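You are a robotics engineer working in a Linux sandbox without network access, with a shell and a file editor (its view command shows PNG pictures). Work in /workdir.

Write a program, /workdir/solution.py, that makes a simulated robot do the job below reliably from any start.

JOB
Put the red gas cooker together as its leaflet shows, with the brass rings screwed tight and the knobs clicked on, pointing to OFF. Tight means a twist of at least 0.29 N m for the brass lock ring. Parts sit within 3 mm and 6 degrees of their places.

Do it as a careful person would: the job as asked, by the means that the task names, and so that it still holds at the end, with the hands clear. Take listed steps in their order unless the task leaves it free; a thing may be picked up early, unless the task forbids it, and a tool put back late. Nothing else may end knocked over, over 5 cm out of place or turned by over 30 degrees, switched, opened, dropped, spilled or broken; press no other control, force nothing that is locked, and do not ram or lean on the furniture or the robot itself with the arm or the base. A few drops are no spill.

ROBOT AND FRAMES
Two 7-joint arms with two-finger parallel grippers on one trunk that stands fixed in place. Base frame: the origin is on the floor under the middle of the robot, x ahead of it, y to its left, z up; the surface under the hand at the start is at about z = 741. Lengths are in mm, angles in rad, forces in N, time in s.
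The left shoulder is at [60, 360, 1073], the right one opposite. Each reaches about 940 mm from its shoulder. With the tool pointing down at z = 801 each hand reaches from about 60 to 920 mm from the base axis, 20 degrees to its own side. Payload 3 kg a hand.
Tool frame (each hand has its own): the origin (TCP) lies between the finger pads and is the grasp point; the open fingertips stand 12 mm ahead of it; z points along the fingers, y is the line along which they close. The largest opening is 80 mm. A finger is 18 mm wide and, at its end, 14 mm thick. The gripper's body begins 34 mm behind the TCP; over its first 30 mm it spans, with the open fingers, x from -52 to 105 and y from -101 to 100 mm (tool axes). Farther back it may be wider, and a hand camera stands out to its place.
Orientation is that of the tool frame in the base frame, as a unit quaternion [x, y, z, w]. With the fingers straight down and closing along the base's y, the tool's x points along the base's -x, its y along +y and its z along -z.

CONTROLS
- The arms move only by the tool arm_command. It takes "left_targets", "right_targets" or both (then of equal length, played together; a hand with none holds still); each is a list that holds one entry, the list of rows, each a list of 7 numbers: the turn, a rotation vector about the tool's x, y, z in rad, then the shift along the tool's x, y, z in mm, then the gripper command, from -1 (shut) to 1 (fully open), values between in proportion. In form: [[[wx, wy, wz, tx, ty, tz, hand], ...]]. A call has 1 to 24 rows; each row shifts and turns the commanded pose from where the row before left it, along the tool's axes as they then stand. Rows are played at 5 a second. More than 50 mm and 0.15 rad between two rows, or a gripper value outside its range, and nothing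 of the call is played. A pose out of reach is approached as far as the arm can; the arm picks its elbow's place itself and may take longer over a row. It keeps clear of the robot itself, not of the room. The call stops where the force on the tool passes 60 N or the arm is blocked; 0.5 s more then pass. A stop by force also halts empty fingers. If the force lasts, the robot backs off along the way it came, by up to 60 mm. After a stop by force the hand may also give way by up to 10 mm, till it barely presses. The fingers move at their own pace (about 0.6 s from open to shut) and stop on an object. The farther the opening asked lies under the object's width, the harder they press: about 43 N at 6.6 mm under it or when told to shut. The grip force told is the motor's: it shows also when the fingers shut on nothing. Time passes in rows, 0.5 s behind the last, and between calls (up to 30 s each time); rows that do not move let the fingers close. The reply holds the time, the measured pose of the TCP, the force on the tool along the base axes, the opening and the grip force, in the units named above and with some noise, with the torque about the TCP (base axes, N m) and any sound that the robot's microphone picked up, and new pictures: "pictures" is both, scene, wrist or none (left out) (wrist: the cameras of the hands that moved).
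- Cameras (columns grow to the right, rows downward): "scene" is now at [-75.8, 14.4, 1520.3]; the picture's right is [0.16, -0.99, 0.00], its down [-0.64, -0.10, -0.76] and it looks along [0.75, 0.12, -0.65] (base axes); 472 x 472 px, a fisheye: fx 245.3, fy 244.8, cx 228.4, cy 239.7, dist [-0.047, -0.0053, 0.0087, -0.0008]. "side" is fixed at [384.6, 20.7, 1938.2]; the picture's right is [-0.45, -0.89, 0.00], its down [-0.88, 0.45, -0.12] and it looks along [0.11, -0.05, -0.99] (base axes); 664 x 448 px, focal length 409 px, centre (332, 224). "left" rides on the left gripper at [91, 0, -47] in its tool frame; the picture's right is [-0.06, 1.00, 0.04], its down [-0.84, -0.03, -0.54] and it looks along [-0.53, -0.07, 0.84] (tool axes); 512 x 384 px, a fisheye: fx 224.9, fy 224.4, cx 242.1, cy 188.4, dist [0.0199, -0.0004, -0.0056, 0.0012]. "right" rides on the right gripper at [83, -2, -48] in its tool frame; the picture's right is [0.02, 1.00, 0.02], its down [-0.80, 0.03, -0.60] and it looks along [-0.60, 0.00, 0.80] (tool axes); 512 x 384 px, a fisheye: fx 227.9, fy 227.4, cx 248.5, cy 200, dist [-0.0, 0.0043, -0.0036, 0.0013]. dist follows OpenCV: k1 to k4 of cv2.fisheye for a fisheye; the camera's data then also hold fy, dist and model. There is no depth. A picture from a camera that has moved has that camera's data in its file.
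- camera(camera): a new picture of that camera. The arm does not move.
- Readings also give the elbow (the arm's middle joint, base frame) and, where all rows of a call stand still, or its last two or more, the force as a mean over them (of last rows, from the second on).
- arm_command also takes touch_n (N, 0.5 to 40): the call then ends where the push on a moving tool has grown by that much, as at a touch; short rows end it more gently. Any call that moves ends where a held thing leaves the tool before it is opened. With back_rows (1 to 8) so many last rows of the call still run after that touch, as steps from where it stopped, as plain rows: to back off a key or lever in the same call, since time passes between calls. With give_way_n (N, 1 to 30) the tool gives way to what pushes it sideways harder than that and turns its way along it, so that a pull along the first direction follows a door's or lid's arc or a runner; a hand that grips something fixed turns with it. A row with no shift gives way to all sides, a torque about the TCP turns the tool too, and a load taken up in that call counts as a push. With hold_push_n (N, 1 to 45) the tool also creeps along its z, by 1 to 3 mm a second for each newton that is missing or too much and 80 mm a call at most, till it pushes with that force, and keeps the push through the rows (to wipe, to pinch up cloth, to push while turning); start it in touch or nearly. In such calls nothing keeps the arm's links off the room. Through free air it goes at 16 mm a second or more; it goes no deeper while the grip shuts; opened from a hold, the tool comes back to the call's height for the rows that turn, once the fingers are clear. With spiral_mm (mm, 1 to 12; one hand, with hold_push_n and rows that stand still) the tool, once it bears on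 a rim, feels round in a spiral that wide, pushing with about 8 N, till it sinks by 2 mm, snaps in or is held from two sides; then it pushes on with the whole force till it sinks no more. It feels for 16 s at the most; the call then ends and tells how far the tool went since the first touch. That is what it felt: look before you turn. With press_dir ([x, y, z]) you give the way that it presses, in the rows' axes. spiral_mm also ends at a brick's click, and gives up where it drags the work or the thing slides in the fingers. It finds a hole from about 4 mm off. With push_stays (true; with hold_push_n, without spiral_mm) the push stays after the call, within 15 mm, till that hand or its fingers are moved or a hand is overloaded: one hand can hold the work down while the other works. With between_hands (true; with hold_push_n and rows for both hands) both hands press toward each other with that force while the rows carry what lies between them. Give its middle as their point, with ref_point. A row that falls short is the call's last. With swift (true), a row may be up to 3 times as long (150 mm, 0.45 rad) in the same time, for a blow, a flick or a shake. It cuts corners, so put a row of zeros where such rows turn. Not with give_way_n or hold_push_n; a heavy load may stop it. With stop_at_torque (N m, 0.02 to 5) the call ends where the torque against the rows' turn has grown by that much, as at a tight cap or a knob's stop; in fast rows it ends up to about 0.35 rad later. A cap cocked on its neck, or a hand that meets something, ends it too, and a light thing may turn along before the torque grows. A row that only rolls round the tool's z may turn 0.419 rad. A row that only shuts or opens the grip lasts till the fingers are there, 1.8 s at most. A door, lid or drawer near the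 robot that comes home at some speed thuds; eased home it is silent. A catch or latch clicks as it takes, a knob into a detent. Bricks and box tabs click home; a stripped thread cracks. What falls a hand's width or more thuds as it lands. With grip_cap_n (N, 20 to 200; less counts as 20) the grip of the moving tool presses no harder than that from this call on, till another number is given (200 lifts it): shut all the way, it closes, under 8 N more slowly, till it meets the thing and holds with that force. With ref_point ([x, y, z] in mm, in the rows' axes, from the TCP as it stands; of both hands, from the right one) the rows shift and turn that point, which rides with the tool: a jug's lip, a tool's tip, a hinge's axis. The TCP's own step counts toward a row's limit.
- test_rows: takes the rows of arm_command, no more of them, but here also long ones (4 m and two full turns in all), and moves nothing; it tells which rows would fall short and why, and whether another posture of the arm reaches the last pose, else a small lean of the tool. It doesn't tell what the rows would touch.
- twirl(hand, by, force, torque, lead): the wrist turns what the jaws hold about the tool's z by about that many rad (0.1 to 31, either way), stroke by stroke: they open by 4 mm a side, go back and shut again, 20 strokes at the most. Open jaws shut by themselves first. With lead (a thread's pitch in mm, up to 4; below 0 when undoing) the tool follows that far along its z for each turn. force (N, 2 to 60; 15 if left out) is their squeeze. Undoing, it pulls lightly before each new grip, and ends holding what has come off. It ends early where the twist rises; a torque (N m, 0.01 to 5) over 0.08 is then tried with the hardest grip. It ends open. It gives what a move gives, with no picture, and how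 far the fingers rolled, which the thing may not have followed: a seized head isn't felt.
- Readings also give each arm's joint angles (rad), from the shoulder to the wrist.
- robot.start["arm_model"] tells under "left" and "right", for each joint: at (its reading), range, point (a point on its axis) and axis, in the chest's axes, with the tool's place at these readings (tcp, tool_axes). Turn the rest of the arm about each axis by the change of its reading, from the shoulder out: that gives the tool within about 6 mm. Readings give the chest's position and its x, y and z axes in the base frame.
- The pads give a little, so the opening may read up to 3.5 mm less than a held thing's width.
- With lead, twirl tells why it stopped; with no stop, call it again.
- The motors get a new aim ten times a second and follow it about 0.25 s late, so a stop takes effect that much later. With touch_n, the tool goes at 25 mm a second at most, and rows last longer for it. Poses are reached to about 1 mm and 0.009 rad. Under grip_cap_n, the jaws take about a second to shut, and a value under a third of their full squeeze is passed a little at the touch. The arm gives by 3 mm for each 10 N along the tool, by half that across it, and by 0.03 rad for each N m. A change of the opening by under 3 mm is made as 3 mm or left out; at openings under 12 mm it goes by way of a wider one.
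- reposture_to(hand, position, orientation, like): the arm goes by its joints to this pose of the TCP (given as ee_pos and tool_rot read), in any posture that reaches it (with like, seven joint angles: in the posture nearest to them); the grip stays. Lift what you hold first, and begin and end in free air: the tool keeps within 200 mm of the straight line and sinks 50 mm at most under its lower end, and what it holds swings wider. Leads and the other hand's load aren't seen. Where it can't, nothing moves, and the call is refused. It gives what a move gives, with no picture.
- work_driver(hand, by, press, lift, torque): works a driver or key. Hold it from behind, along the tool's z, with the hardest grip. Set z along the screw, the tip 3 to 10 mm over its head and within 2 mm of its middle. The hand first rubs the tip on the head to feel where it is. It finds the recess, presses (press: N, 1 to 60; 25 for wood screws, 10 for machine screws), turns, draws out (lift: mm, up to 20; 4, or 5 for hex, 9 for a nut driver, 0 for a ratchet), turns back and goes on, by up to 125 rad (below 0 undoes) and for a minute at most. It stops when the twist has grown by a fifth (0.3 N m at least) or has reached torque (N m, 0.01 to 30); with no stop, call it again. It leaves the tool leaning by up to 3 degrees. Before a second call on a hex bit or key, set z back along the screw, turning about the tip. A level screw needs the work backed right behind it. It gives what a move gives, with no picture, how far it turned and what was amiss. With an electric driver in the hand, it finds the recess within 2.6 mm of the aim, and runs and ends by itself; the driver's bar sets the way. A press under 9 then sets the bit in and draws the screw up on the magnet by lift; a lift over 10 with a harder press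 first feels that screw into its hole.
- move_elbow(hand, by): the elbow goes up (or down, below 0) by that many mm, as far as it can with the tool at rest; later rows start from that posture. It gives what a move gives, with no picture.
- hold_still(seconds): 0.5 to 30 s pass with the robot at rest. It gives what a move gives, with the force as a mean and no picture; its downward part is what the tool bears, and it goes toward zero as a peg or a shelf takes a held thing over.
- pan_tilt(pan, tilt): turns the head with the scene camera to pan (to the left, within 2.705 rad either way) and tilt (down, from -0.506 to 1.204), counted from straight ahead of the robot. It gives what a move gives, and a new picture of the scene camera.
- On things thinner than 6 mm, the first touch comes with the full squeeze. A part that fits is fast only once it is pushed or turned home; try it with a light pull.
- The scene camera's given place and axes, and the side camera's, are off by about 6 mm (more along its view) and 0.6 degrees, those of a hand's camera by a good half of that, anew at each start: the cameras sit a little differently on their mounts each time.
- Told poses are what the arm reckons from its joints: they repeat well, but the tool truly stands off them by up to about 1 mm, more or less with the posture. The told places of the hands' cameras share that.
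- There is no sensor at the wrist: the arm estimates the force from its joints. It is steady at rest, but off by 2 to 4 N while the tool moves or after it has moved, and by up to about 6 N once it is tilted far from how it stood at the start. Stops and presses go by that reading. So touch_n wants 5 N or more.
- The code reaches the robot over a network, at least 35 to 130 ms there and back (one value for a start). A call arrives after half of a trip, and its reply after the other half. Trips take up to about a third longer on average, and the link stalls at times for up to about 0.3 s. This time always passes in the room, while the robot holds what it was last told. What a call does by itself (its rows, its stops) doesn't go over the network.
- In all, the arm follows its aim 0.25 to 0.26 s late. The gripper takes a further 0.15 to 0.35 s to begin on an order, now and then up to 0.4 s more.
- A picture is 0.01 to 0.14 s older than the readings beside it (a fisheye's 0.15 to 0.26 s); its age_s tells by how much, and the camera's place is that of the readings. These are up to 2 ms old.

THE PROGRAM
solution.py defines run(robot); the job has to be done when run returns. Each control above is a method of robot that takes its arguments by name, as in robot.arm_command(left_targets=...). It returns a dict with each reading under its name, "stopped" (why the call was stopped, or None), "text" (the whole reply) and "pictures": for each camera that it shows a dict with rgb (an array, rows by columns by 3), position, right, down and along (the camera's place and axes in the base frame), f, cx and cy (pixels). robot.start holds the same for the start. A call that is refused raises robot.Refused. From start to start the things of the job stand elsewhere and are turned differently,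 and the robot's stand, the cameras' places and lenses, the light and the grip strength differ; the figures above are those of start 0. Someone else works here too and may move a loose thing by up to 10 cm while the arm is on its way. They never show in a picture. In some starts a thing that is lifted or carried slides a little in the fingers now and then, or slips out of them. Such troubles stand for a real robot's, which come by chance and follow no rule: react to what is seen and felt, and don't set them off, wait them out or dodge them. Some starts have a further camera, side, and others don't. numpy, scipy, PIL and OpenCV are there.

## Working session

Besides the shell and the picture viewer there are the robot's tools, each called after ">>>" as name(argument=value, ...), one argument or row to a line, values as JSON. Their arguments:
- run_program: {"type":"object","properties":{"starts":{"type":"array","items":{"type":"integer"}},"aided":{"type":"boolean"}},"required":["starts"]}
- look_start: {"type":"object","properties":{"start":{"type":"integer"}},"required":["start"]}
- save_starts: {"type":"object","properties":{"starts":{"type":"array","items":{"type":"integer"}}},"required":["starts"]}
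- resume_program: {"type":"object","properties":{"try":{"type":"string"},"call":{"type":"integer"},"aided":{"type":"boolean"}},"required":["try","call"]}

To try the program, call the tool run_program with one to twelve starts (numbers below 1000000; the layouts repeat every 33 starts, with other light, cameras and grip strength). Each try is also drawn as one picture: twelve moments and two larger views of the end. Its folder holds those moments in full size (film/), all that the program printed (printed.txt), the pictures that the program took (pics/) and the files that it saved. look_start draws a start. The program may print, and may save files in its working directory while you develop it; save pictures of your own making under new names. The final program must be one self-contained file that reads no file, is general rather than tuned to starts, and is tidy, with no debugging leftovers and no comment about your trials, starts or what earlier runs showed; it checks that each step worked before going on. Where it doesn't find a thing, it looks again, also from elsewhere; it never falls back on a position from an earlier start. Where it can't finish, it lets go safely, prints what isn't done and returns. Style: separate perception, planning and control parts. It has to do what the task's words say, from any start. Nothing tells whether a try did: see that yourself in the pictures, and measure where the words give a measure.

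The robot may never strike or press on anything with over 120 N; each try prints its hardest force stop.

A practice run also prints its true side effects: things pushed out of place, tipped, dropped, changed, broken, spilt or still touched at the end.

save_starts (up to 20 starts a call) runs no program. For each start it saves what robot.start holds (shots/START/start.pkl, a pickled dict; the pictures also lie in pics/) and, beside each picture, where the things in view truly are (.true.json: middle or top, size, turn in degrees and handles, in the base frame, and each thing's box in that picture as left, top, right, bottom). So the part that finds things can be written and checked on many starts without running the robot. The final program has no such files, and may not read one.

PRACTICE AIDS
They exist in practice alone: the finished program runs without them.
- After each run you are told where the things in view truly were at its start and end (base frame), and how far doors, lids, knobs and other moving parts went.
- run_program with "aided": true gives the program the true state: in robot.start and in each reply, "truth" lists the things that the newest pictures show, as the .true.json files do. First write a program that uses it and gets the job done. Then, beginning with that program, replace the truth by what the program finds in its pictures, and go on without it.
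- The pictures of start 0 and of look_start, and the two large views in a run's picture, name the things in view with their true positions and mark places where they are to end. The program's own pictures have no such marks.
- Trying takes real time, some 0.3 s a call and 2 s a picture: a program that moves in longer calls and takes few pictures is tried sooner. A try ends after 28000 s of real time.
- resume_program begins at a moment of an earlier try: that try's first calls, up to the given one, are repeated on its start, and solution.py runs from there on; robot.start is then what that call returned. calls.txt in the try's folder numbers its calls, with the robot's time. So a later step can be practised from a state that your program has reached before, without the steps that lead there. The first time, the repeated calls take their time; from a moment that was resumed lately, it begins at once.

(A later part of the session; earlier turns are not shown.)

```bash
cd /workdir && wc -l src/*.py dev/*.py && cat src/a_geometry.py src/b_shapes.py
```

```text
    99 src/a_geometry.py
   119 src/b_shapes.py
   454 src/c_perception.py
   319 src/d_planning.py
   100 src/e_control.py
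   316 src/f_job.py
    39 dev/base.py
     4 dev/build.py
    43 dev/ctl.py
    32 dev/data.py
    11 dev/ed.py
    64 dev/exp_bowl.py
    25 dev/exp_ring.py
    12 dev/layouts.py
    63 dev/log.py
    60 dev/measure.py
    13 dev/ring.py
    10 dev/t_bowl.py
    10 dev/t_cal.py
    16 dev/t_find.py
    10 dev/t_knob.py
    23 dev/t_plan.py
    27 dev/t_prof.py
    15 dev/t_why.py
  1884 total
"""Puts the two-ring gas cooker together.

The file has five parts: geometry, the shapes of the kit and of the hand, perception, planning and control.
Lengths are in mm and angles in degrees. A frame is a 4 x 4 matrix. A pose of a tool is six numbers: the
place of its TCP, the azimuth of the side on which its camera stands, its lean and its roll.
"""
import itertools
from collections import Counter
from contextlib import contextmanager, suppress
from dataclasses import dataclass, field

import cv2
import numpy as np
from scipy.spatial.transform import Rotation

# ======================================================================================================
# Geometry
# ======================================================================================================

UP = np.array([0.0, 0.0, 1.0])
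SIDES = {"left": 1, "right": -1}


def unit(v):
    return v / np.maximum(np.linalg.norm(v, axis=-1, keepdims=True), 1e-9)


def wrap(angle, period=360):
    return (angle + period / 2) % period - period / 2


def span(limit, step):
    """Evenly spaced values from -limit to limit."""
    return np.linspace(-limit, limit, 2 * int(np.ceil(limit / step)) + 1)


def lattice(*values):
    """All combinations of the values, one to a row."""
    return np.stack(np.meshgrid(*values, indexing="ij"), -1).reshape(-1, len(values)).astype(float)


def motion(x):
    """The frames for shifts x[..., :3] and rotation vectors x[..., 3:6]."""
    x = np.asarray(x, float)
    frames = np.zeros(x.shape[:-1] + (4, 4))
    turns = Rotation.from_rotvec(x[..., 3:6].reshape(-1, 3), degrees=True)
    frames[..., :3, :3] = turns.as_matrix().reshape(x.shape[:-1] + (3, 3))
    frames[..., :3, 3] = x[..., :3]
    frames[..., 3, 3] = 1
    return frames


def upright(place, yaw=0.0):
    return motion([*place, 0, 0, yaw])


def apply(frames, points):
    return np.asarray(points, float) @ np.swapaxes(frames[..., :3, :3], -1, -2) + frames[..., None, :3, 3]


def yaw_of(frame):
    return float(np.degrees(np.arctan2(frame[1, 0], frame[0, 0])))


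def tilt_of(frame):
    return float(np.degrees(np.arccos(np.clip(frame[2, 2], -1, 1))))


def pose(place, azimuth, lean=0.0, roll=0.0):
    return np.array([*place, azimuth, lean, roll], float)


def shifted(tool, shift):
    return tool + np.r_[shift, 0, 0, 0]


def tool_frame(tools):
    tools = np.asarray(tools)
    angles = (tools[..., 3:] * [1, -1, 1] + [0, 0, 180]).reshape(-1, 3)
    turns = Rotation.from_euler("ZYX", angles, degrees=True).as_rotvec(degrees=True)
    return motion(np.concatenate([tools[..., :3], turns.reshape(tools.shape[:-1] + (3,))], -1))


def tool_pose(frame, near_azimuth):
    """The pose of a tool frame, with the azimuth wound to lie nearest to the given one."""
    yaw, pitch, roll = Rotation.from_matrix(frame[:3, :3] * [1, -1, -1]).as_euler("ZYX", degrees=True)
    return pose(frame[:3, 3], near_azimuth + wrap(yaw - near_azimuth), -pitch, roll)


def between(way, step, turn):
    """The poses of a way, filled in so that neighbours are at most step mm and turn degrees apart."""
    poses = [way[0]]
    for goal in way[1:]:
        change = np.abs(goal - poses[-1])
        count = max(1, np.linalg.norm(change[:3]) / step, np.hypot(change[3] + change[5], change[4]) / turn)
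        poses += list(np.linspace(poses[-1], goal, int(np.ceil(count)) + 1)[1:])
    return np.array(poses)


# ======================================================================================================
# Shapes of the kit (at its nominal size; the true size is measured) and of the hand
# ======================================================================================================
# An outline is an array of edge points, each with its place, the edge's direction and the direction from
# which the edge shows. A part's frame stands at the middle of its foot. The cooker's frame stands at the
# middle of its top, with x to its back, where the OFF marks are, and y to the large burner.


def circle(radius, z, shows="all", centre=(0, 0)):
    angles = np.linspace(0, 2 * np.pi, int(np.clip(2.4 * radius, 16, 84)), endpoint=False) + 0.04
    out = np.c_[np.cos(angles), np.sin(angles), 0 * angles]
    facing = {"all": 0 * out + UP, "near": out, "far": -out}[shows]
    return np.stack([radius * out + [*centre, z], np.cross(UP, out), facing], 1)


def line(start, end, facing=UP, count=6):
    points = np.linspace(start, end, count + 2)[1:-1]
    return np.stack([points, 0 * points + unit(np.subtract(end, start)), 0 * points + facing], 1)


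def drum(radius, low, high, centre=(0, 0)):
    return np.r_[circle(radius, low, "near", centre), circle(radius, high, "far", centre)]


def sized(outline, size):
    return outline * [[size], [1], [1]]


KNOB_SKIRT = drum(16, 0, 14.6)


def knob_outline():
    parts = [KNOB_SKIRT[(KNOB_SKIRT[:, 0, 2] == 0) | (np.abs(KNOB_SKIRT[:, 0, 1]) > 6)]]
    parts += [line([2.5, y, 27], [14.5, y, 27], count=8) for y in (-1.9, 1.9)]
    parts += [line([x, -1.9, 27], [x, 1.9, 27], count=3) for x in (2.5, 14.5)]
    parts += [line([-15, -5, 26.6], [-15, 5, 26.6], [1, 0, 0], 4)]
    return np.concatenate(parts)


def stand_outline():
    prong = [line([29, -2.5, z], [29, 2.5, z], [facing, 0, 0], 2) for z, facing in ((62.5, 1), (54.5, -1))]
    for side in (-1, 1):
        prong += [line([29, 3 * side, 62.5], [74, 3 * side, 62.5], [0, -side, 0], 12),
                  line([29, 3 * side, 54.5], [68, 3 * side, 54.5], [0, side, 0], 12)]
    prongs = [np.concatenate(prong) @ upright([0, 0, 0], 90 * i)[:3, :3] for i in range(4)]
    return np.concatenate(prongs + [circle(68.2, 22), circle(73.2, 22)])


@dataclass(frozen=True)
class Kind:
    name: str
    family: str
    radius: float
    height: float
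    colour: str
    seat: float                                   # height of its foot over the cooker's top, once fitted
    rims: tuple                                   # a height, and the radii of the circles that show best there
    outline: np.ndarray = field(compare=False)
    period: float = 0                             # the turn after which it looks the same; 0 if it is round


def spreader(size, radius):
    outline = np.r_[circle(radius, 18), circle(radius, 0, "near"), circle(12.4, 18, "near"), circle(12, 22, "far")]
    return Kind(size + " flame spreader", "spreader", radius, 23, "steel", 20.6, (18, radius, 12.4), outline)


def cover(size, radius):
    return Kind(size + " burner cover", "cover", radius, 12, "black", 37.8, (5, radius), drum(radius, 0, 9))


BOWL = Kind("drip bowl", "bowl", 59, 14, "any", 0, (13.5, 58.8, 55.2),
            np.r_[circle(58.8, 13.3), circle(55.2, 13.8), circle(46.4, 2.4, "far"), circle(16.5, 2.4)])
RING = Kind("lock ring", "ring", 22.3, 14, "brass", 2.6, (14, 22.2, 16.4),
            np.r_[drum(22.2, 0, 14), circle(16.4, 14)])
KNOB = Kind("knob", "knob", 16, 27, "black", 3, (9, 16.5), knob_outline(), 360)
STAND = Kind("pot stand", "stand", 74.5, 63, "any", 0, (22, 68.2, 73.2), stand_outline(), 90)
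SPREADERS = {"left": spreader("large", 28.7), "right": spreader("small", 21.4)}
COVERS = {"left": cover("large", 28.9), "right": cover("small", 21.5)}

# The leaflet's steps, in order. Each fills two places; a place is a kind of part and the side that it goes to.
STEPS = [[(kinds[side] if isinstance(kinds, dict) else kinds, side) for side in SIDES]
         for kinds in (BOWL, RING, SPREADERS, COVERS, KNOB, STAND)]
PLACES = [place for step in STEPS for place in step]

ROUGH_TABLE = 741.0
COOKER_HALF = np.array([100.0, 180.0])
COOKER_HEIGHT = 56.0
TUBE_HEIGHT = 29.8
SPINDLE_HEIGHT = 13.0
BURNERS = {side: (20, 90 * sign) for side, sign in SIDES.items()}
SPINDLES = {side: (-74, 40 * sign) for side, sign in SIDES.items()}
SOCKETS = [np.add(burner, corner) for burner in BURNERS.values() for corner in 50.2 * lattice([-1, 1], [-1, 1])]
COOKER_OUTLINE = np.concatenate(
    [drum(8, 0, 5.8, socket) for socket in SOCKETS] + [drum(8.4, 0, 2.8, spindle) for spindle in SPINDLES.values()]
    + [circle(radius, TUBE_HEIGHT, "all", burner) for burner in BURNERS.values() for radius in (9, 14.8)])

# The leaflet leans back behind the cooker; its frame stands at the middle of its lower edge.
LEAFLET_CORNER = np.array([140.0, 210.0, 263.0])
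LEAFLET_OUTLINE = np.concatenate(
    [line(LEAFLET_CORNER * a, LEAFLET_CORNER * b, [-2, 0, 1], count) for a, b, count in
     (([0, 1, 0], [1, 1, 1], 14), ([0, -1, 0], [1, -1, 1], 14), ([0, -1, 0], [0, 1, 0], 8))])

FINGERTIP = 12.3


def block(low, high, step):
    """Points that fill a box."""
    return lattice(*[np.linspace(a, b, int(abs(b - a) / step) + 2) for a, b in zip(low, high)])


def hand_blocks(opening):
    """The hand as boxes of points in the tool frame: the fingers, the body, its plug and the camera."""
    half = opening / 2
    fingers = [block((-9, s * half, -6), (9, s * (half + 14), FINGERTIP), 7) for s in (-1, 1)]
    fingers += [block((-11, s * (half + 7), -37), (11, s * (half + 27), -12), 9) for s in (-1, 1)]
    return fingers + [block((-27, -101, -60), (27, 101, -36), 12), block((-52, -16, -84), (-30, 16, -44), 12),
                      block((62, -24, -66), (105, 24, -33), 12)]
```

```bash
cd /workdir && cat src/c_perception.py
```

```text
# ======================================================================================================
# Perception
# ======================================================================================================


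@dataclass
class Shot:
    """A picture of a hand camera, with the state of that hand."""
    side: str
    picture: dict
    tool: np.ndarray
    opening: float


class View:
    """A shot, made ready for measuring. mount is the correction of the camera's told place."""

    def __init__(self, shot, mount=None):
        self.shot = shot
        self.lens = picture = shot.picture
        told = np.eye(4)
        told[:3, :3] = Rotation.from_matrix(np.c_[picture["right"], picture["down"], picture["along"]]).as_matrix()
        told[:3, 3] = picture["position"]
        self.from_base = (np.eye(4) if mount is None else mount) @ np.linalg.inv(told)
        self.position = np.linalg.inv(self.from_base)[:3, 3]
        self.image = cv2.GaussianBlur(np.asarray(picture["rgb"], np.float32), (0, 0), 0.7)
        self.edges = edge_field(self.image)
        lit = cv2.medianBlur(np.asarray(picture["rgb"], np.uint8).max(2), 5) > 12
        self.clear = np.zeros(lit.shape, np.uint8)
        if lit.any():
            cv2.fillConvexPoly(self.clear, cv2.convexHull(cv2.findNonZero(lit.astype(np.uint8))), 1)
        self.clear = cv2.erode(self.clear, np.ones((9, 9)), borderValue=0)
        blocks = hand_blocks(shot.opening)
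        for points in (np.r_[blocks[0], blocks[2]], np.r_[blocks[1], blocks[3]]):
            self.hide(apply(shot.tool, points), 14 if mount is None else 2)
        for y in range(-100, 100, 20):
            self.hide(apply(shot.tool, block((-20, y, -90), (24, y + 20, -36), 50)), 14 if mount is None else 2)

    def hide(self, points, margin=2):
        """Leaves out the pixels that a body covers."""
        hull = cv2.convexHull(np.round(self.project(points)).astype(np.int32))
        cv2.fillConvexPoly(self.clear, hull, 0)
        cv2.polylines(self.clear, [hull], True, 0, 2 * margin)

    def pixels(self, points):
        """Where points of the camera's frame show."""
        lens = self.lens
        off_axis = np.maximum(np.hypot(points[..., 0], points[..., 1]), 1e-9)
        angle = np.arctan2(off_axis, points[..., 2])
        if lens.get("model") == "fisheye":
            bent = angle * np.polyval([*lens["dist"][::-1], 1], np.minimum(angle, 1.6) ** 2)
        else:
            bent = np.tan(np.minimum(angle, 1.4))
        focal = [lens["f"], lens.get("fy", lens["f"])]
        return points[..., :2] * (bent / off_axis)[..., None] * focal + [lens["cx"], lens["cy"]]

    def project(self, points):
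        return self.pixels(apply(self.from_base, points))

    def trace(self, outline, frames):
        """An outline's pixels, their normals, which of them face the camera and which are in clear view."""
        turn = np.swapaxes(frames[..., :3, :3], -1, -2)
        points = apply(frames, outline[:, 0])
        pixels = self.pixels(points)
        normals = unit(self.pixels(points + 0.1 * outline[:, 1] @ turn) - pixels)[..., ::-1] * [1, -1]
        facing = (outline[:, 2] @ turn * points).sum(-1) < 0
        return pixels, normals, facing, facing & (sample(self.clear, pixels, cv2.INTER_NEAREST) > 0)

    def match(self, outline, frames):
        """How well an outline lies on the picture's edges at each frame (up to 1), and how much of it shows."""
        pixels, normals, facing, shown = self.trace(outline, self.from_base @ frames)
        edges = sample(self.edges, pixels)
        nx, ny = normals[..., 0], normals[..., 1]
        agreement = ((edges[..., 0] * (nx * nx - ny * ny) + edges[..., 1] * 2 * nx * ny) * shown).sum(-1)
        count, whole = shown.sum(-1), np.maximum(facing.sum(-1), 1)
        return agreement / np.maximum(count, 0.2 * whole), count / whole

    def worth(self, outline, frame):
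        return self.match(outline, frame)[1] ** 2 * self.nearness(frame[:3, 3])

    def nearness(self, points):
        """A weight that favours points seen from near by and from above."""
        sight = self.position - points
        return (100 * sight[..., 2] / (sight ** 2).sum(-1)) ** 2

    def edge_offsets(self, pixels, normals, reach):
        """How far along its normal the strongest edge near each pixel lies, and whether there is one."""
        steps = np.arange(-reach - 0.5, reach + 0.51, 0.25)
        profile = sample(self.image, pixels[:, None] + steps[:, None] * normals[:, None], cv2.INTER_CUBIC)
        slope = np.linalg.norm(profile[:, 4:] - profile[:, :-4], axis=2)
        before, at, after = slope[:, :-2], slope[:, 1:-1], slope[:, 2:]
        steps = steps[3:-3]
        peaks = np.where((at >= before) & (at > after) & (at > 4), at / (1 + 2 * (steps / reach) ** 2), 0)
        best = np.arange(len(pixels)), peaks.argmax(1)
        bend = np.minimum(before[best] - 2 * at[best] + after[best], -1e-6)
        return steps[best[1]] + 0.125 * (before[best] - after[best]) / bend, peaks[best] > 0


def edge_field(image, coarseness=1):
    """For each pixel, the direction across its edge as a doubled angle, of length 0 (no edge) to 1."""
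    dx, dy = (cv2.Sobel(image, cv2.CV_32F, *order, scale=1 / 8) for order in ((1, 0), (0, 1)))
    mean = np.full((1, 3), 1 / 3)
    xx, xy, yy = (cv2.GaussianBlur(cv2.transform(p, mean), (0, 0), 0.6) for p in (dx * dx, dx * dy, dy * dy))
    faint = coarseness * (1.2 + 0.018 * cv2.GaussianBlur(cv2.transform(image, mean), (0, 0), 2))
    return np.dstack([xx - yy, 2 * xy]) / (xx + yy + faint ** 2)[..., None]


def sample(image, pixels, method=cv2.INTER_LINEAR):
    rows = pixels.reshape(-1, pixels.shape[-2], 2).astype(np.float32)
    return cv2.remap(image, rows, None, method).reshape(pixels.shape[:-1] + image.shape[2:])


def fit_outline(outline, views, frames_of, guess, spread, reaches, start=None):
    """Adjusts numbers x, known as guess +- spread, till the outline lies on the edges of all the views.

    frames_of(x) gives the outline's frame in each camera's axes; reaches are the search widths in pixels.
    """
    x = np.array(guess if start is None else start, float)
    spread = np.asarray(spread, float)
    for reach in reaches:
        frames = frames_of(x)
        changes = np.array([(frames_of(x + step) - frames) / 1e-3 for step in np.diag(1e-3 * spread)])
        slopes, gaps = [], []
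        for i, view in enumerate(views):
            pixels, normals, _, shown = view.trace(outline, frames[i])
            offsets, found = view.edge_offsets(pixels, normals, reach)
            points = apply(frames[i], outline[:, 0])
            pull = np.stack([((view.pixels(points + step) - pixels) * normals).sum(1) / 0.01
                             for step in 0.01 * np.eye(3)], 1)
            slopes.append((apply(changes[:, i], outline[:, 0]) * pull).sum(2).T[shown & found])
            gaps.append(offsets[shown & found])
        slopes, gaps = np.concatenate(slopes), np.concatenate(gaps)
        step = np.zeros(len(x))
        for _ in range(4):
            weighted = slopes.T / (1 + ((gaps - slopes @ step) / (0.3 * reach)) ** 2)
            step = np.linalg.solve(weighted @ slopes + np.eye(len(x)), weighted @ gaps - (x - guess) / spread)
        x += step * spread
    return x


def match_all(outline, views, frames):
    """The match of an outline over several views; near and steep views count most."""
    total, weights = 0, 1e-9
    for view in views:
        quality, shown = view.match(outline, frames)
        weight = shown ** 2 * view.nearness(frames[..., :3, 3])
        total, weights = total + weight * quality, weights + weight
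    return total / weights


def track(outline, views, frame, offsets, spread):
    """Finds an outline near a frame: tries the offsets, then fits. Gives the frame and its match."""
    trials = frame @ motion(offsets)
    sparse = outline[::1 + len(outline) // 150]
    quality = np.concatenate([match_all(sparse, views, trials[i:i + 1000]) for i in range(0, len(trials), 1000)])
    cameras = np.array([view.from_base for view in views])
    x = fit_outline(outline, views, lambda x: cameras @ frame @ motion(x), np.zeros(6), spread,
                    (3, 2.5, 2, 1.5, 1.5), offsets[quality.argmax()])
    frame = frame @ motion(x)
    return frame, float(match_all(outline, views, frame))


class Plan:
    """A grid over the table, for looking at it from above."""
    STEP = 2.5
    POINTS = np.stack(np.meshgrid(np.arange(200, 1100, STEP), np.arange(-760, 760, STEP), indexing="ij"), -1)

    @classmethod
    def of(cls, view, z):
        """The view as if all of it lay at height z, and how much it is worth at each point."""
        points = np.dstack([cls.POINTS, np.full(cls.POINTS.shape[:2], z)])
        pixels = view.project(points)
        worth = view.nearness(points) * (unit(view.position - points)[..., 2] > 0.5)
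        return sample(view.image, pixels), (worth * sample(view.clear, pixels, cv2.INTER_NEAREST)).astype(np.float32)


def spot_cooker(views, z):
    """The rough frame and size of the cooker, from the largest red oblong at height z, or None."""
    votes, total = 0, 1e-6
    for view in views:
        image, worth = Plan.of(view, z)
        red, green, blue = np.moveaxis(image, 2, 0)
        votes, total = votes + worth * ((red > 1.8 * green + 8) & (red > 1.2 * blue)), total + worth
    mask = cv2.morphologyEx((votes > 0.6 * total).astype(np.uint8), cv2.MORPH_OPEN, np.ones((3, 3)))
    contours = cv2.findContours(mask, cv2.RETR_EXTERNAL, cv2.CHAIN_APPROX_SIMPLE)[0]
    cv2.drawContours(mask, contours, -1, 1, -1)
    mask = cv2.morphologyEx(mask, cv2.MORPH_OPEN, cv2.getStructuringElement(cv2.MORPH_ELLIPSE, (17, 17)))
    contours = cv2.findContours(mask, cv2.RETR_EXTERNAL, cv2.CHAIN_APPROX_NONE)[0]
    if not contours:
        return None
    columns, rows = max(contours, key=cv2.contourArea)[:, 0].T
    centre, sizes, yaw = cv2.minAreaRect(Plan.POINTS[rows, columns].astype(np.float32))
    ratios = np.sort(sizes) / (2 * COOKER_HALF)
    if np.abs(ratios - 1).max() > 0.25:
        return None
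    frame, size = upright([*centre, z], wrap(yaw + 90 * (sizes[0] > sizes[1]), 180)), ratios[1]
    outline = sized(COOKER_OUTLINE, size)
    offsets = lattice(span(27, 3), span(18, 3), span(14, 7), [0], [0], span(4.5, 1.5))
    for view in sorted(views, key=lambda view: -view.worth(outline, frame))[:3]:
        found, quality = track(outline, [view], frame, offsets, [20, 20, 20, 0.3, 0.3, 4])
        if quality > 0.5:
            return upright([*found[:2, 3], z], yaw_of(found)), size
    return None


def calibrate(views, frame, size):
    """Fits the cooker's frame and size and both cameras' mounts to views of the bare cooker."""
    def scaled(k):
        return np.diag([k, k, k, 1])

    def placed(x, shifts):
        return motion(np.c_[shifts, 0 * shifts]) @ upright(x[:3], x[3]) @ scaled(x[4])

    def mounts_of(x):
        return dict(zip(SIDES, motion(x[5:17].reshape(2, 6))))

    def frames_of(x):
        mounts = mounts_of(x)
        return np.array([mounts[v.shot.side] @ v.from_base for v in views]) @ placed(x, x[17:].reshape(-1, 3))

    views = [view for view in views if unit(view.position - frame[:3, 3])[2] > 0.55
             and view.match(COOKER_OUTLINE, frame)[1] > 0.5]
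    shifts = lattice(span(15, 2.5), span(15, 2.5), span(18, 6))
    trials = []
    for yaw in yaw_of(frame) + span(1, 1):
        x = np.r_[frame[:3, 3], yaw, size]
        quality = np.array([view.match(COOKER_OUTLINE[::3], placed(x, shifts))[0] for view in views])
        trials.append((quality.max(1).mean(), np.r_[x, np.zeros(12), shifts[quality.argmax(1)].ravel()]))
    start = max(trials, key=lambda trial: trial[0])[1]
    spread = [30, 30, 0.3, 5, 0.1] + [3, 3, 5, 0.4, 0.4, 0.4] * 2 + [0.3] * 3 * len(views)
    x = fit_outline(COOKER_OUTLINE, views, frames_of, np.r_[start[:17], 0 * start[17:]], spread,
                    (3, 3, 2.5, 2, 2, 1.5, 1.5, 1.5), start)
    quality = [view.match(COOKER_OUTLINE, np.linalg.inv(view.from_base) @ seen)[0]
               for view, seen in zip(views, frames_of(x))]
    return upright(x[:3], x[3]), x[4], mounts_of(x), float(np.median(quality))


def rim_maps(views, table, size, kinds):
    """For each kind of part, how well its circles show at each point of the plan."""
    maps = {}
    for height, group in itertools.groupby(sorted(kinds, key=lambda kind: kind.rims), lambda kind: kind.rims[0]):
        edges, total = 0, 1e-4
        for view in views:
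            image, worth = Plan.of(view, table + size * height)
            worth = cv2.erode(worth, np.ones((3, 3)))[..., None]
            edges, total = edges + worth * edge_field(image, 2), total + worth
        for kind in group:
            reach = int(size * kind.radius / Plan.STEP) + 4
            rows, columns = Plan.STEP * np.mgrid[-reach:reach + 1, -reach:reach + 1]
            rim = sum(np.exp(-((np.hypot(rows, columns) - size * radius) / 2) ** 2) for radius in kind.rims[1:])
            doubled = 2 * np.arctan2(rows, columns)
            maps[kind] = sum(cv2.filter2D((edges / total)[..., i], -1, rim * wave(doubled) / rim.sum())
                             for i, wave in enumerate((np.cos, np.sin)))
    return maps


def has_colour(views, kind, size, frame):
    """Whether what lies at this frame has the kind's colour, judged against what is round it."""
    body = np.concatenate([circle(share * kind.radius, kind.rims[0])[:, 0] for share in (0.8, 0.9)])
    ground = np.concatenate([circle(kind.radius + gap, 0)[:, 0] for gap in (12, 20)])
    tones, weights = [], []
    for view in views:
        own, around = (np.median(sample(view.image, view.project(apply(frame, size * points))), 0)
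                       for points in (body, ground))
        tones.append(np.log((own + 6) / (around + 6)))
        weights.append(view.worth(sized(kind.outline, size), frame) + 1e-12)
    red, green, blue = np.average(tones, 0, np.sqrt(weights))
    seen = "brass" if (red + green) / 2 - blue > 0.26 else "black" if green < -0.48 else "steel"
    return kind.colour in (seen, "any")


def pointer_yaw(views, size, frame):
    """The turn, from this frame, at which a knob's white pointer stands out most."""
    yaws = np.arange(0.0, 360, 3)
    spots = size * np.array([[x, y, KNOB.height] for y in (0, -4, 4) for x in (5, 8, 11, 13)])
    lanes = apply(frame @ motion(yaws[:, None] * [0, 0, 0, 0, 0, 1]), spots)
    contrast = 0
    for view in views:
        light = np.sqrt(sample(view.image, view.project(lanes)).min(-1)).reshape(-1, 3, 4)
        weight = view.worth(sized(KNOB.outline, size), frame)
        contrast = contrast + weight * (light[:, 0] - light[:, 1:].max(1)).mean(1)
    return yaws[np.argmax(contrast)]


def locate(views, kind, size, frame, reach):
    """Finds an upright part within reach of a frame, turned any way. Gives its frame and its match."""
    outline = sized(kind.outline, size)
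    shifts = span(reach, 1.5 if kind.radius < 40 else 2)
    spread = [10, 10, 0.3, 0.01, 0.01, 100 if kind.period else 0.01]
    if kind is KNOB:
        frame, _ = track(sized(KNOB_SKIRT, size), views, frame, lattice(shifts, shifts, *[[0]] * 4), spread[:5] + [0.01])
        frame = frame @ upright([0, 0, 0], pointer_yaw(views, size, frame))
        return track(outline, views, frame, np.zeros((1, 6)), spread)
    yaws = span(kind.period / 2, 3) if kind.period else [0]
    return track(outline, views, frame, lattice(shifts, shifts, [0], [0], [0], yaws), spread)


def find_leaflet(views, cooker, table):
    """The frame and size of the leaflet; if it does not show clearly, a larger one in its stead."""
    behind = cooker @ upright([125, 0, table - cooker[2, 3]])
    views = sorted(views, key=lambda view: -view.worth(LEAFLET_OUTLINE, behind))[:4]
    offsets = lattice(span(30, 5), span(80, 4), [0], [0], [0], span(7.5, 2.5))
    trials = [(*track(sized(LEAFLET_OUTLINE, size), views, behind, offsets, [50, 50, 0.1, 0.01, 0.01, 10]), size)
              for size in 1 + span(0.075, 0.025)]
    frame, quality, size = max(trials, key=lambda trial: trial[1])
    return (frame, size) if quality > 0.45 else (behind @ upright([-20, 0, 0]), 1.25)


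@dataclass(eq=False)
class Part:
    kind: Kind
    frame: np.ndarray
    state: str = "loose"                          # loose, held or fitted
    side: str = ""                                # the burner that it is fitted to


class Scene:
    """What is known of the things on the table, and the ways to bring that up to date."""
    GOOD_MATCH = 0.5

    def __init__(self, cooker, size, mounts):
        self.cooker, self.size, self.mounts = cooker, size, mounts
        self.table = cooker[2, 3] - size * COOKER_HEIGHT
        self.parts = []
        self.leaflet = None
        self.clutter = np.zeros(Plan.POINTS.shape[:2], bool)

    def view(self, shot):
        return View(shot, self.mounts[shot.side])

    def outline(self, kind):
        return sized(kind.outline, self.size)

    def missing(self):
        return Counter(kind for kind, _ in PLACES) - Counter(part.kind for part in self.parts)

    def loose(self, kind):
        return [part for part in self.parts if part.kind is kind and part.state == "loose"]

    def seat(self, kind, side):
        """The frame that a part is to end in."""
        place = (SPINDLES if kind is KNOB else BURNERS)[side]
        seat = self.cooker @ upright(self.size * np.r_[place, kind.seat], 45 if kind is STAND else 0)
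        for part in self.parts:
            if kind.family == "cover" and part.kind.family == "spreader" and part.side == side:
                seat[:2, 3] += 0.7 * (part.frame[:2, 3] - seat[:2, 3])
        return seat

    def on_cooker(self, points, margin=0.0):
        local = (points[..., :2] - self.cooker[:2, 3]) @ self.cooker[:2, :2]
        return (np.abs(local) < self.size * COOKER_HALF + margin).all(-1)

    def taken(self, points, margin):
        """Whether points lie on the cooker or a known part, or within a margin of one."""
        taken = self.on_cooker(points, margin)
        for part in self.parts:
            taken |= np.linalg.norm(points[..., :2] - part.frame[:2, 3], axis=-1) < self.size * part.kind.radius + margin
        return taken

    def take_stock(self, views):
        """Forgets the loose parts that have gone from their places, then looks for all that are missing."""
        for part in [part for part in self.parts if part.state == "loose"]:
            outline = self.outline(part.kind)
            good = [view for view in views if view.worth(outline, part.frame) > 0.03]
            if good and match_all(outline, good, part.frame) < 0.3:
                self.parts.remove(part)
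        found = []
        for kind, strength in rim_maps(views, self.table, self.size, self.missing()).items():
            peaks = (strength == cv2.dilate(strength, np.ones((9, 9)))) & (strength > 0.25)
            peaks &= ~self.taken(Plan.POINTS, 0.7 * self.size * kind.radius)
            frames = (upright([*point, self.table]) for point in Plan.POINTS[peaks][np.argsort(-strength[peaks])][:60])
            for frame in itertools.islice((f for f in frames if has_colour(views, kind, self.size, f)), 7):
                found.append((kind, *locate(views, kind, self.size, frame, 3)))
        for kind, frame, quality in sorted(found, key=lambda entry: -entry[2]):
            if (quality > self.GOOD_MATCH + 0.08 and self.missing()[kind]
                    and not self.taken(frame[:3, 3], 0.7 * self.size * kind.radius)):
                self.parts.append(Part(kind, frame))

    def map_surroundings(self, views):
        """Notes the leaflet, and where the table is not bare: other things, and the table's edges."""
        self.leaflet = find_leaflet(views, self.cooker, self.table)
        edges, total = 0, 1e-4
        for view in views:
            image, worth = Plan.of(view, self.table + 6)
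            edges, total = edges + worth * np.linalg.norm(edge_field(image, 2), axis=2), total + worth
        busy = ((edges > 0.45 * total) & ~self.taken(Plan.POINTS, 16)).astype(np.uint8)
        busy = cv2.morphologyEx(busy, cv2.MORPH_OPEN, np.ones((2, 2)))
        self.clutter = cv2.dilate(cv2.morphologyEx(busy, cv2.MORPH_CLOSE, np.ones((9, 9))), np.ones((3, 3))) > 0

    def hide_part(self, view, kind, frame):
        if kind is not STAND:
            points = np.concatenate([circle(kind.radius, z)[:, 0] for z in (0, kind.height)])
            view.hide(apply(frame, self.size * points))

    def update_cooker(self, shot, held=None, wide=False):
        """Measures anew where the cooker stands; held is the kind and frame of a part that blocks the view."""
        view = self.view(shot)
        fitted = [part for part in self.parts if part.state == "fitted"]
        for kind, frame in [(part.kind, part.frame) for part in fitted if not wide] + ([held] if held else []):
            if kind not in (BOWL, RING) or held and frame is held[1]:
                self.hide_part(view, kind, frame)
        outline = sized(COOKER_OUTLINE, self.size)
        searches = [(5, 1.5), (15, 4.5)] + [(110, 24)] * wide
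        for shift, yaw in searches:
            shifts = span(shift, 2 + shift / 55)
            offsets = lattice(shifts, shifts, [0], [0], [0], span(yaw, 1 + yaw / 24))
            frame, quality = track(outline, [view], self.cooker, offsets, [100, 100, 0.3, 0.01, 0.01, 30])
            if quality > self.GOOD_MATCH:
                for part in fitted:
                    part.frame = frame @ np.linalg.inv(self.cooker) @ part.frame
                self.cooker = frame
                return True
        return False

    def update_part(self, shot, part):
        """Measures a loose part from close by. False if it is no longer there."""
        views = [self.view(shot)]
        frame, quality = locate(views, part.kind, self.size, part.frame, 7)
        if quality > self.GOOD_MATCH - 0.05:
            part.frame = frame
        return quality > self.GOOD_MATCH - 0.05

    def held_frame(self, shot, kind, expected):
        """Where a part sits in the hand, as a frame in the tool's axes; None if it does not show."""
        outline, view = self.outline(kind), self.view(shot)
        in_tool = outline @ expected[:3, :3].T + [expected[:3, 3], [0, 0, 0], [0, 0, 0]]
        loose = 3 if kind is BOWL else 0.3
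        best = None
        for slide, swing in ((1, 2), (8, 16)):
            offsets = lattice(span(slide, 1), [0], span(slide, 1), span(2, 1) if kind is BOWL else [0], span(swing, 2), [0])
            spread = [slide, loose, slide, loose, swing, loose]
            frame, quality = track(in_tool, [view], shot.tool, offsets, spread)
            if quality > (best[1] + 0.1 if best else 0.4):
                best = np.linalg.inv(shot.tool) @ frame @ expected, quality
            if quality > 0.7:
                break
        return best[0] if best else None

    def frame_at_seat(self, shot, kind, side):
        """The frame of a part that lies on or near its seat; None if none shows there."""
        outline, view, seat = self.outline(kind), self.view(shot), self.seat(kind, side)
        best = None
        for shift, tilt in ((2, 0), (10, 16)):
            shifts, tilts = span(shift, 1 + shift / 10), span(tilt, 8)
            offsets = lattice(shifts, shifts, np.arange(0, tilt + 1, 5), tilts, tilts, [0])
            spread = [5, 5, 0.5 + tilt / 3, 0.5 + tilt / 3, 0.5 + tilt / 3, 10 if kind.period else 0.01]
            frame, quality = track(outline, [view], seat, offsets, spread)
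            if quality > (best[1] + 0.15 if best else 0.4):
                best = frame, quality
            if quality > 0.6:
                break
        return best[0] if best else None
```

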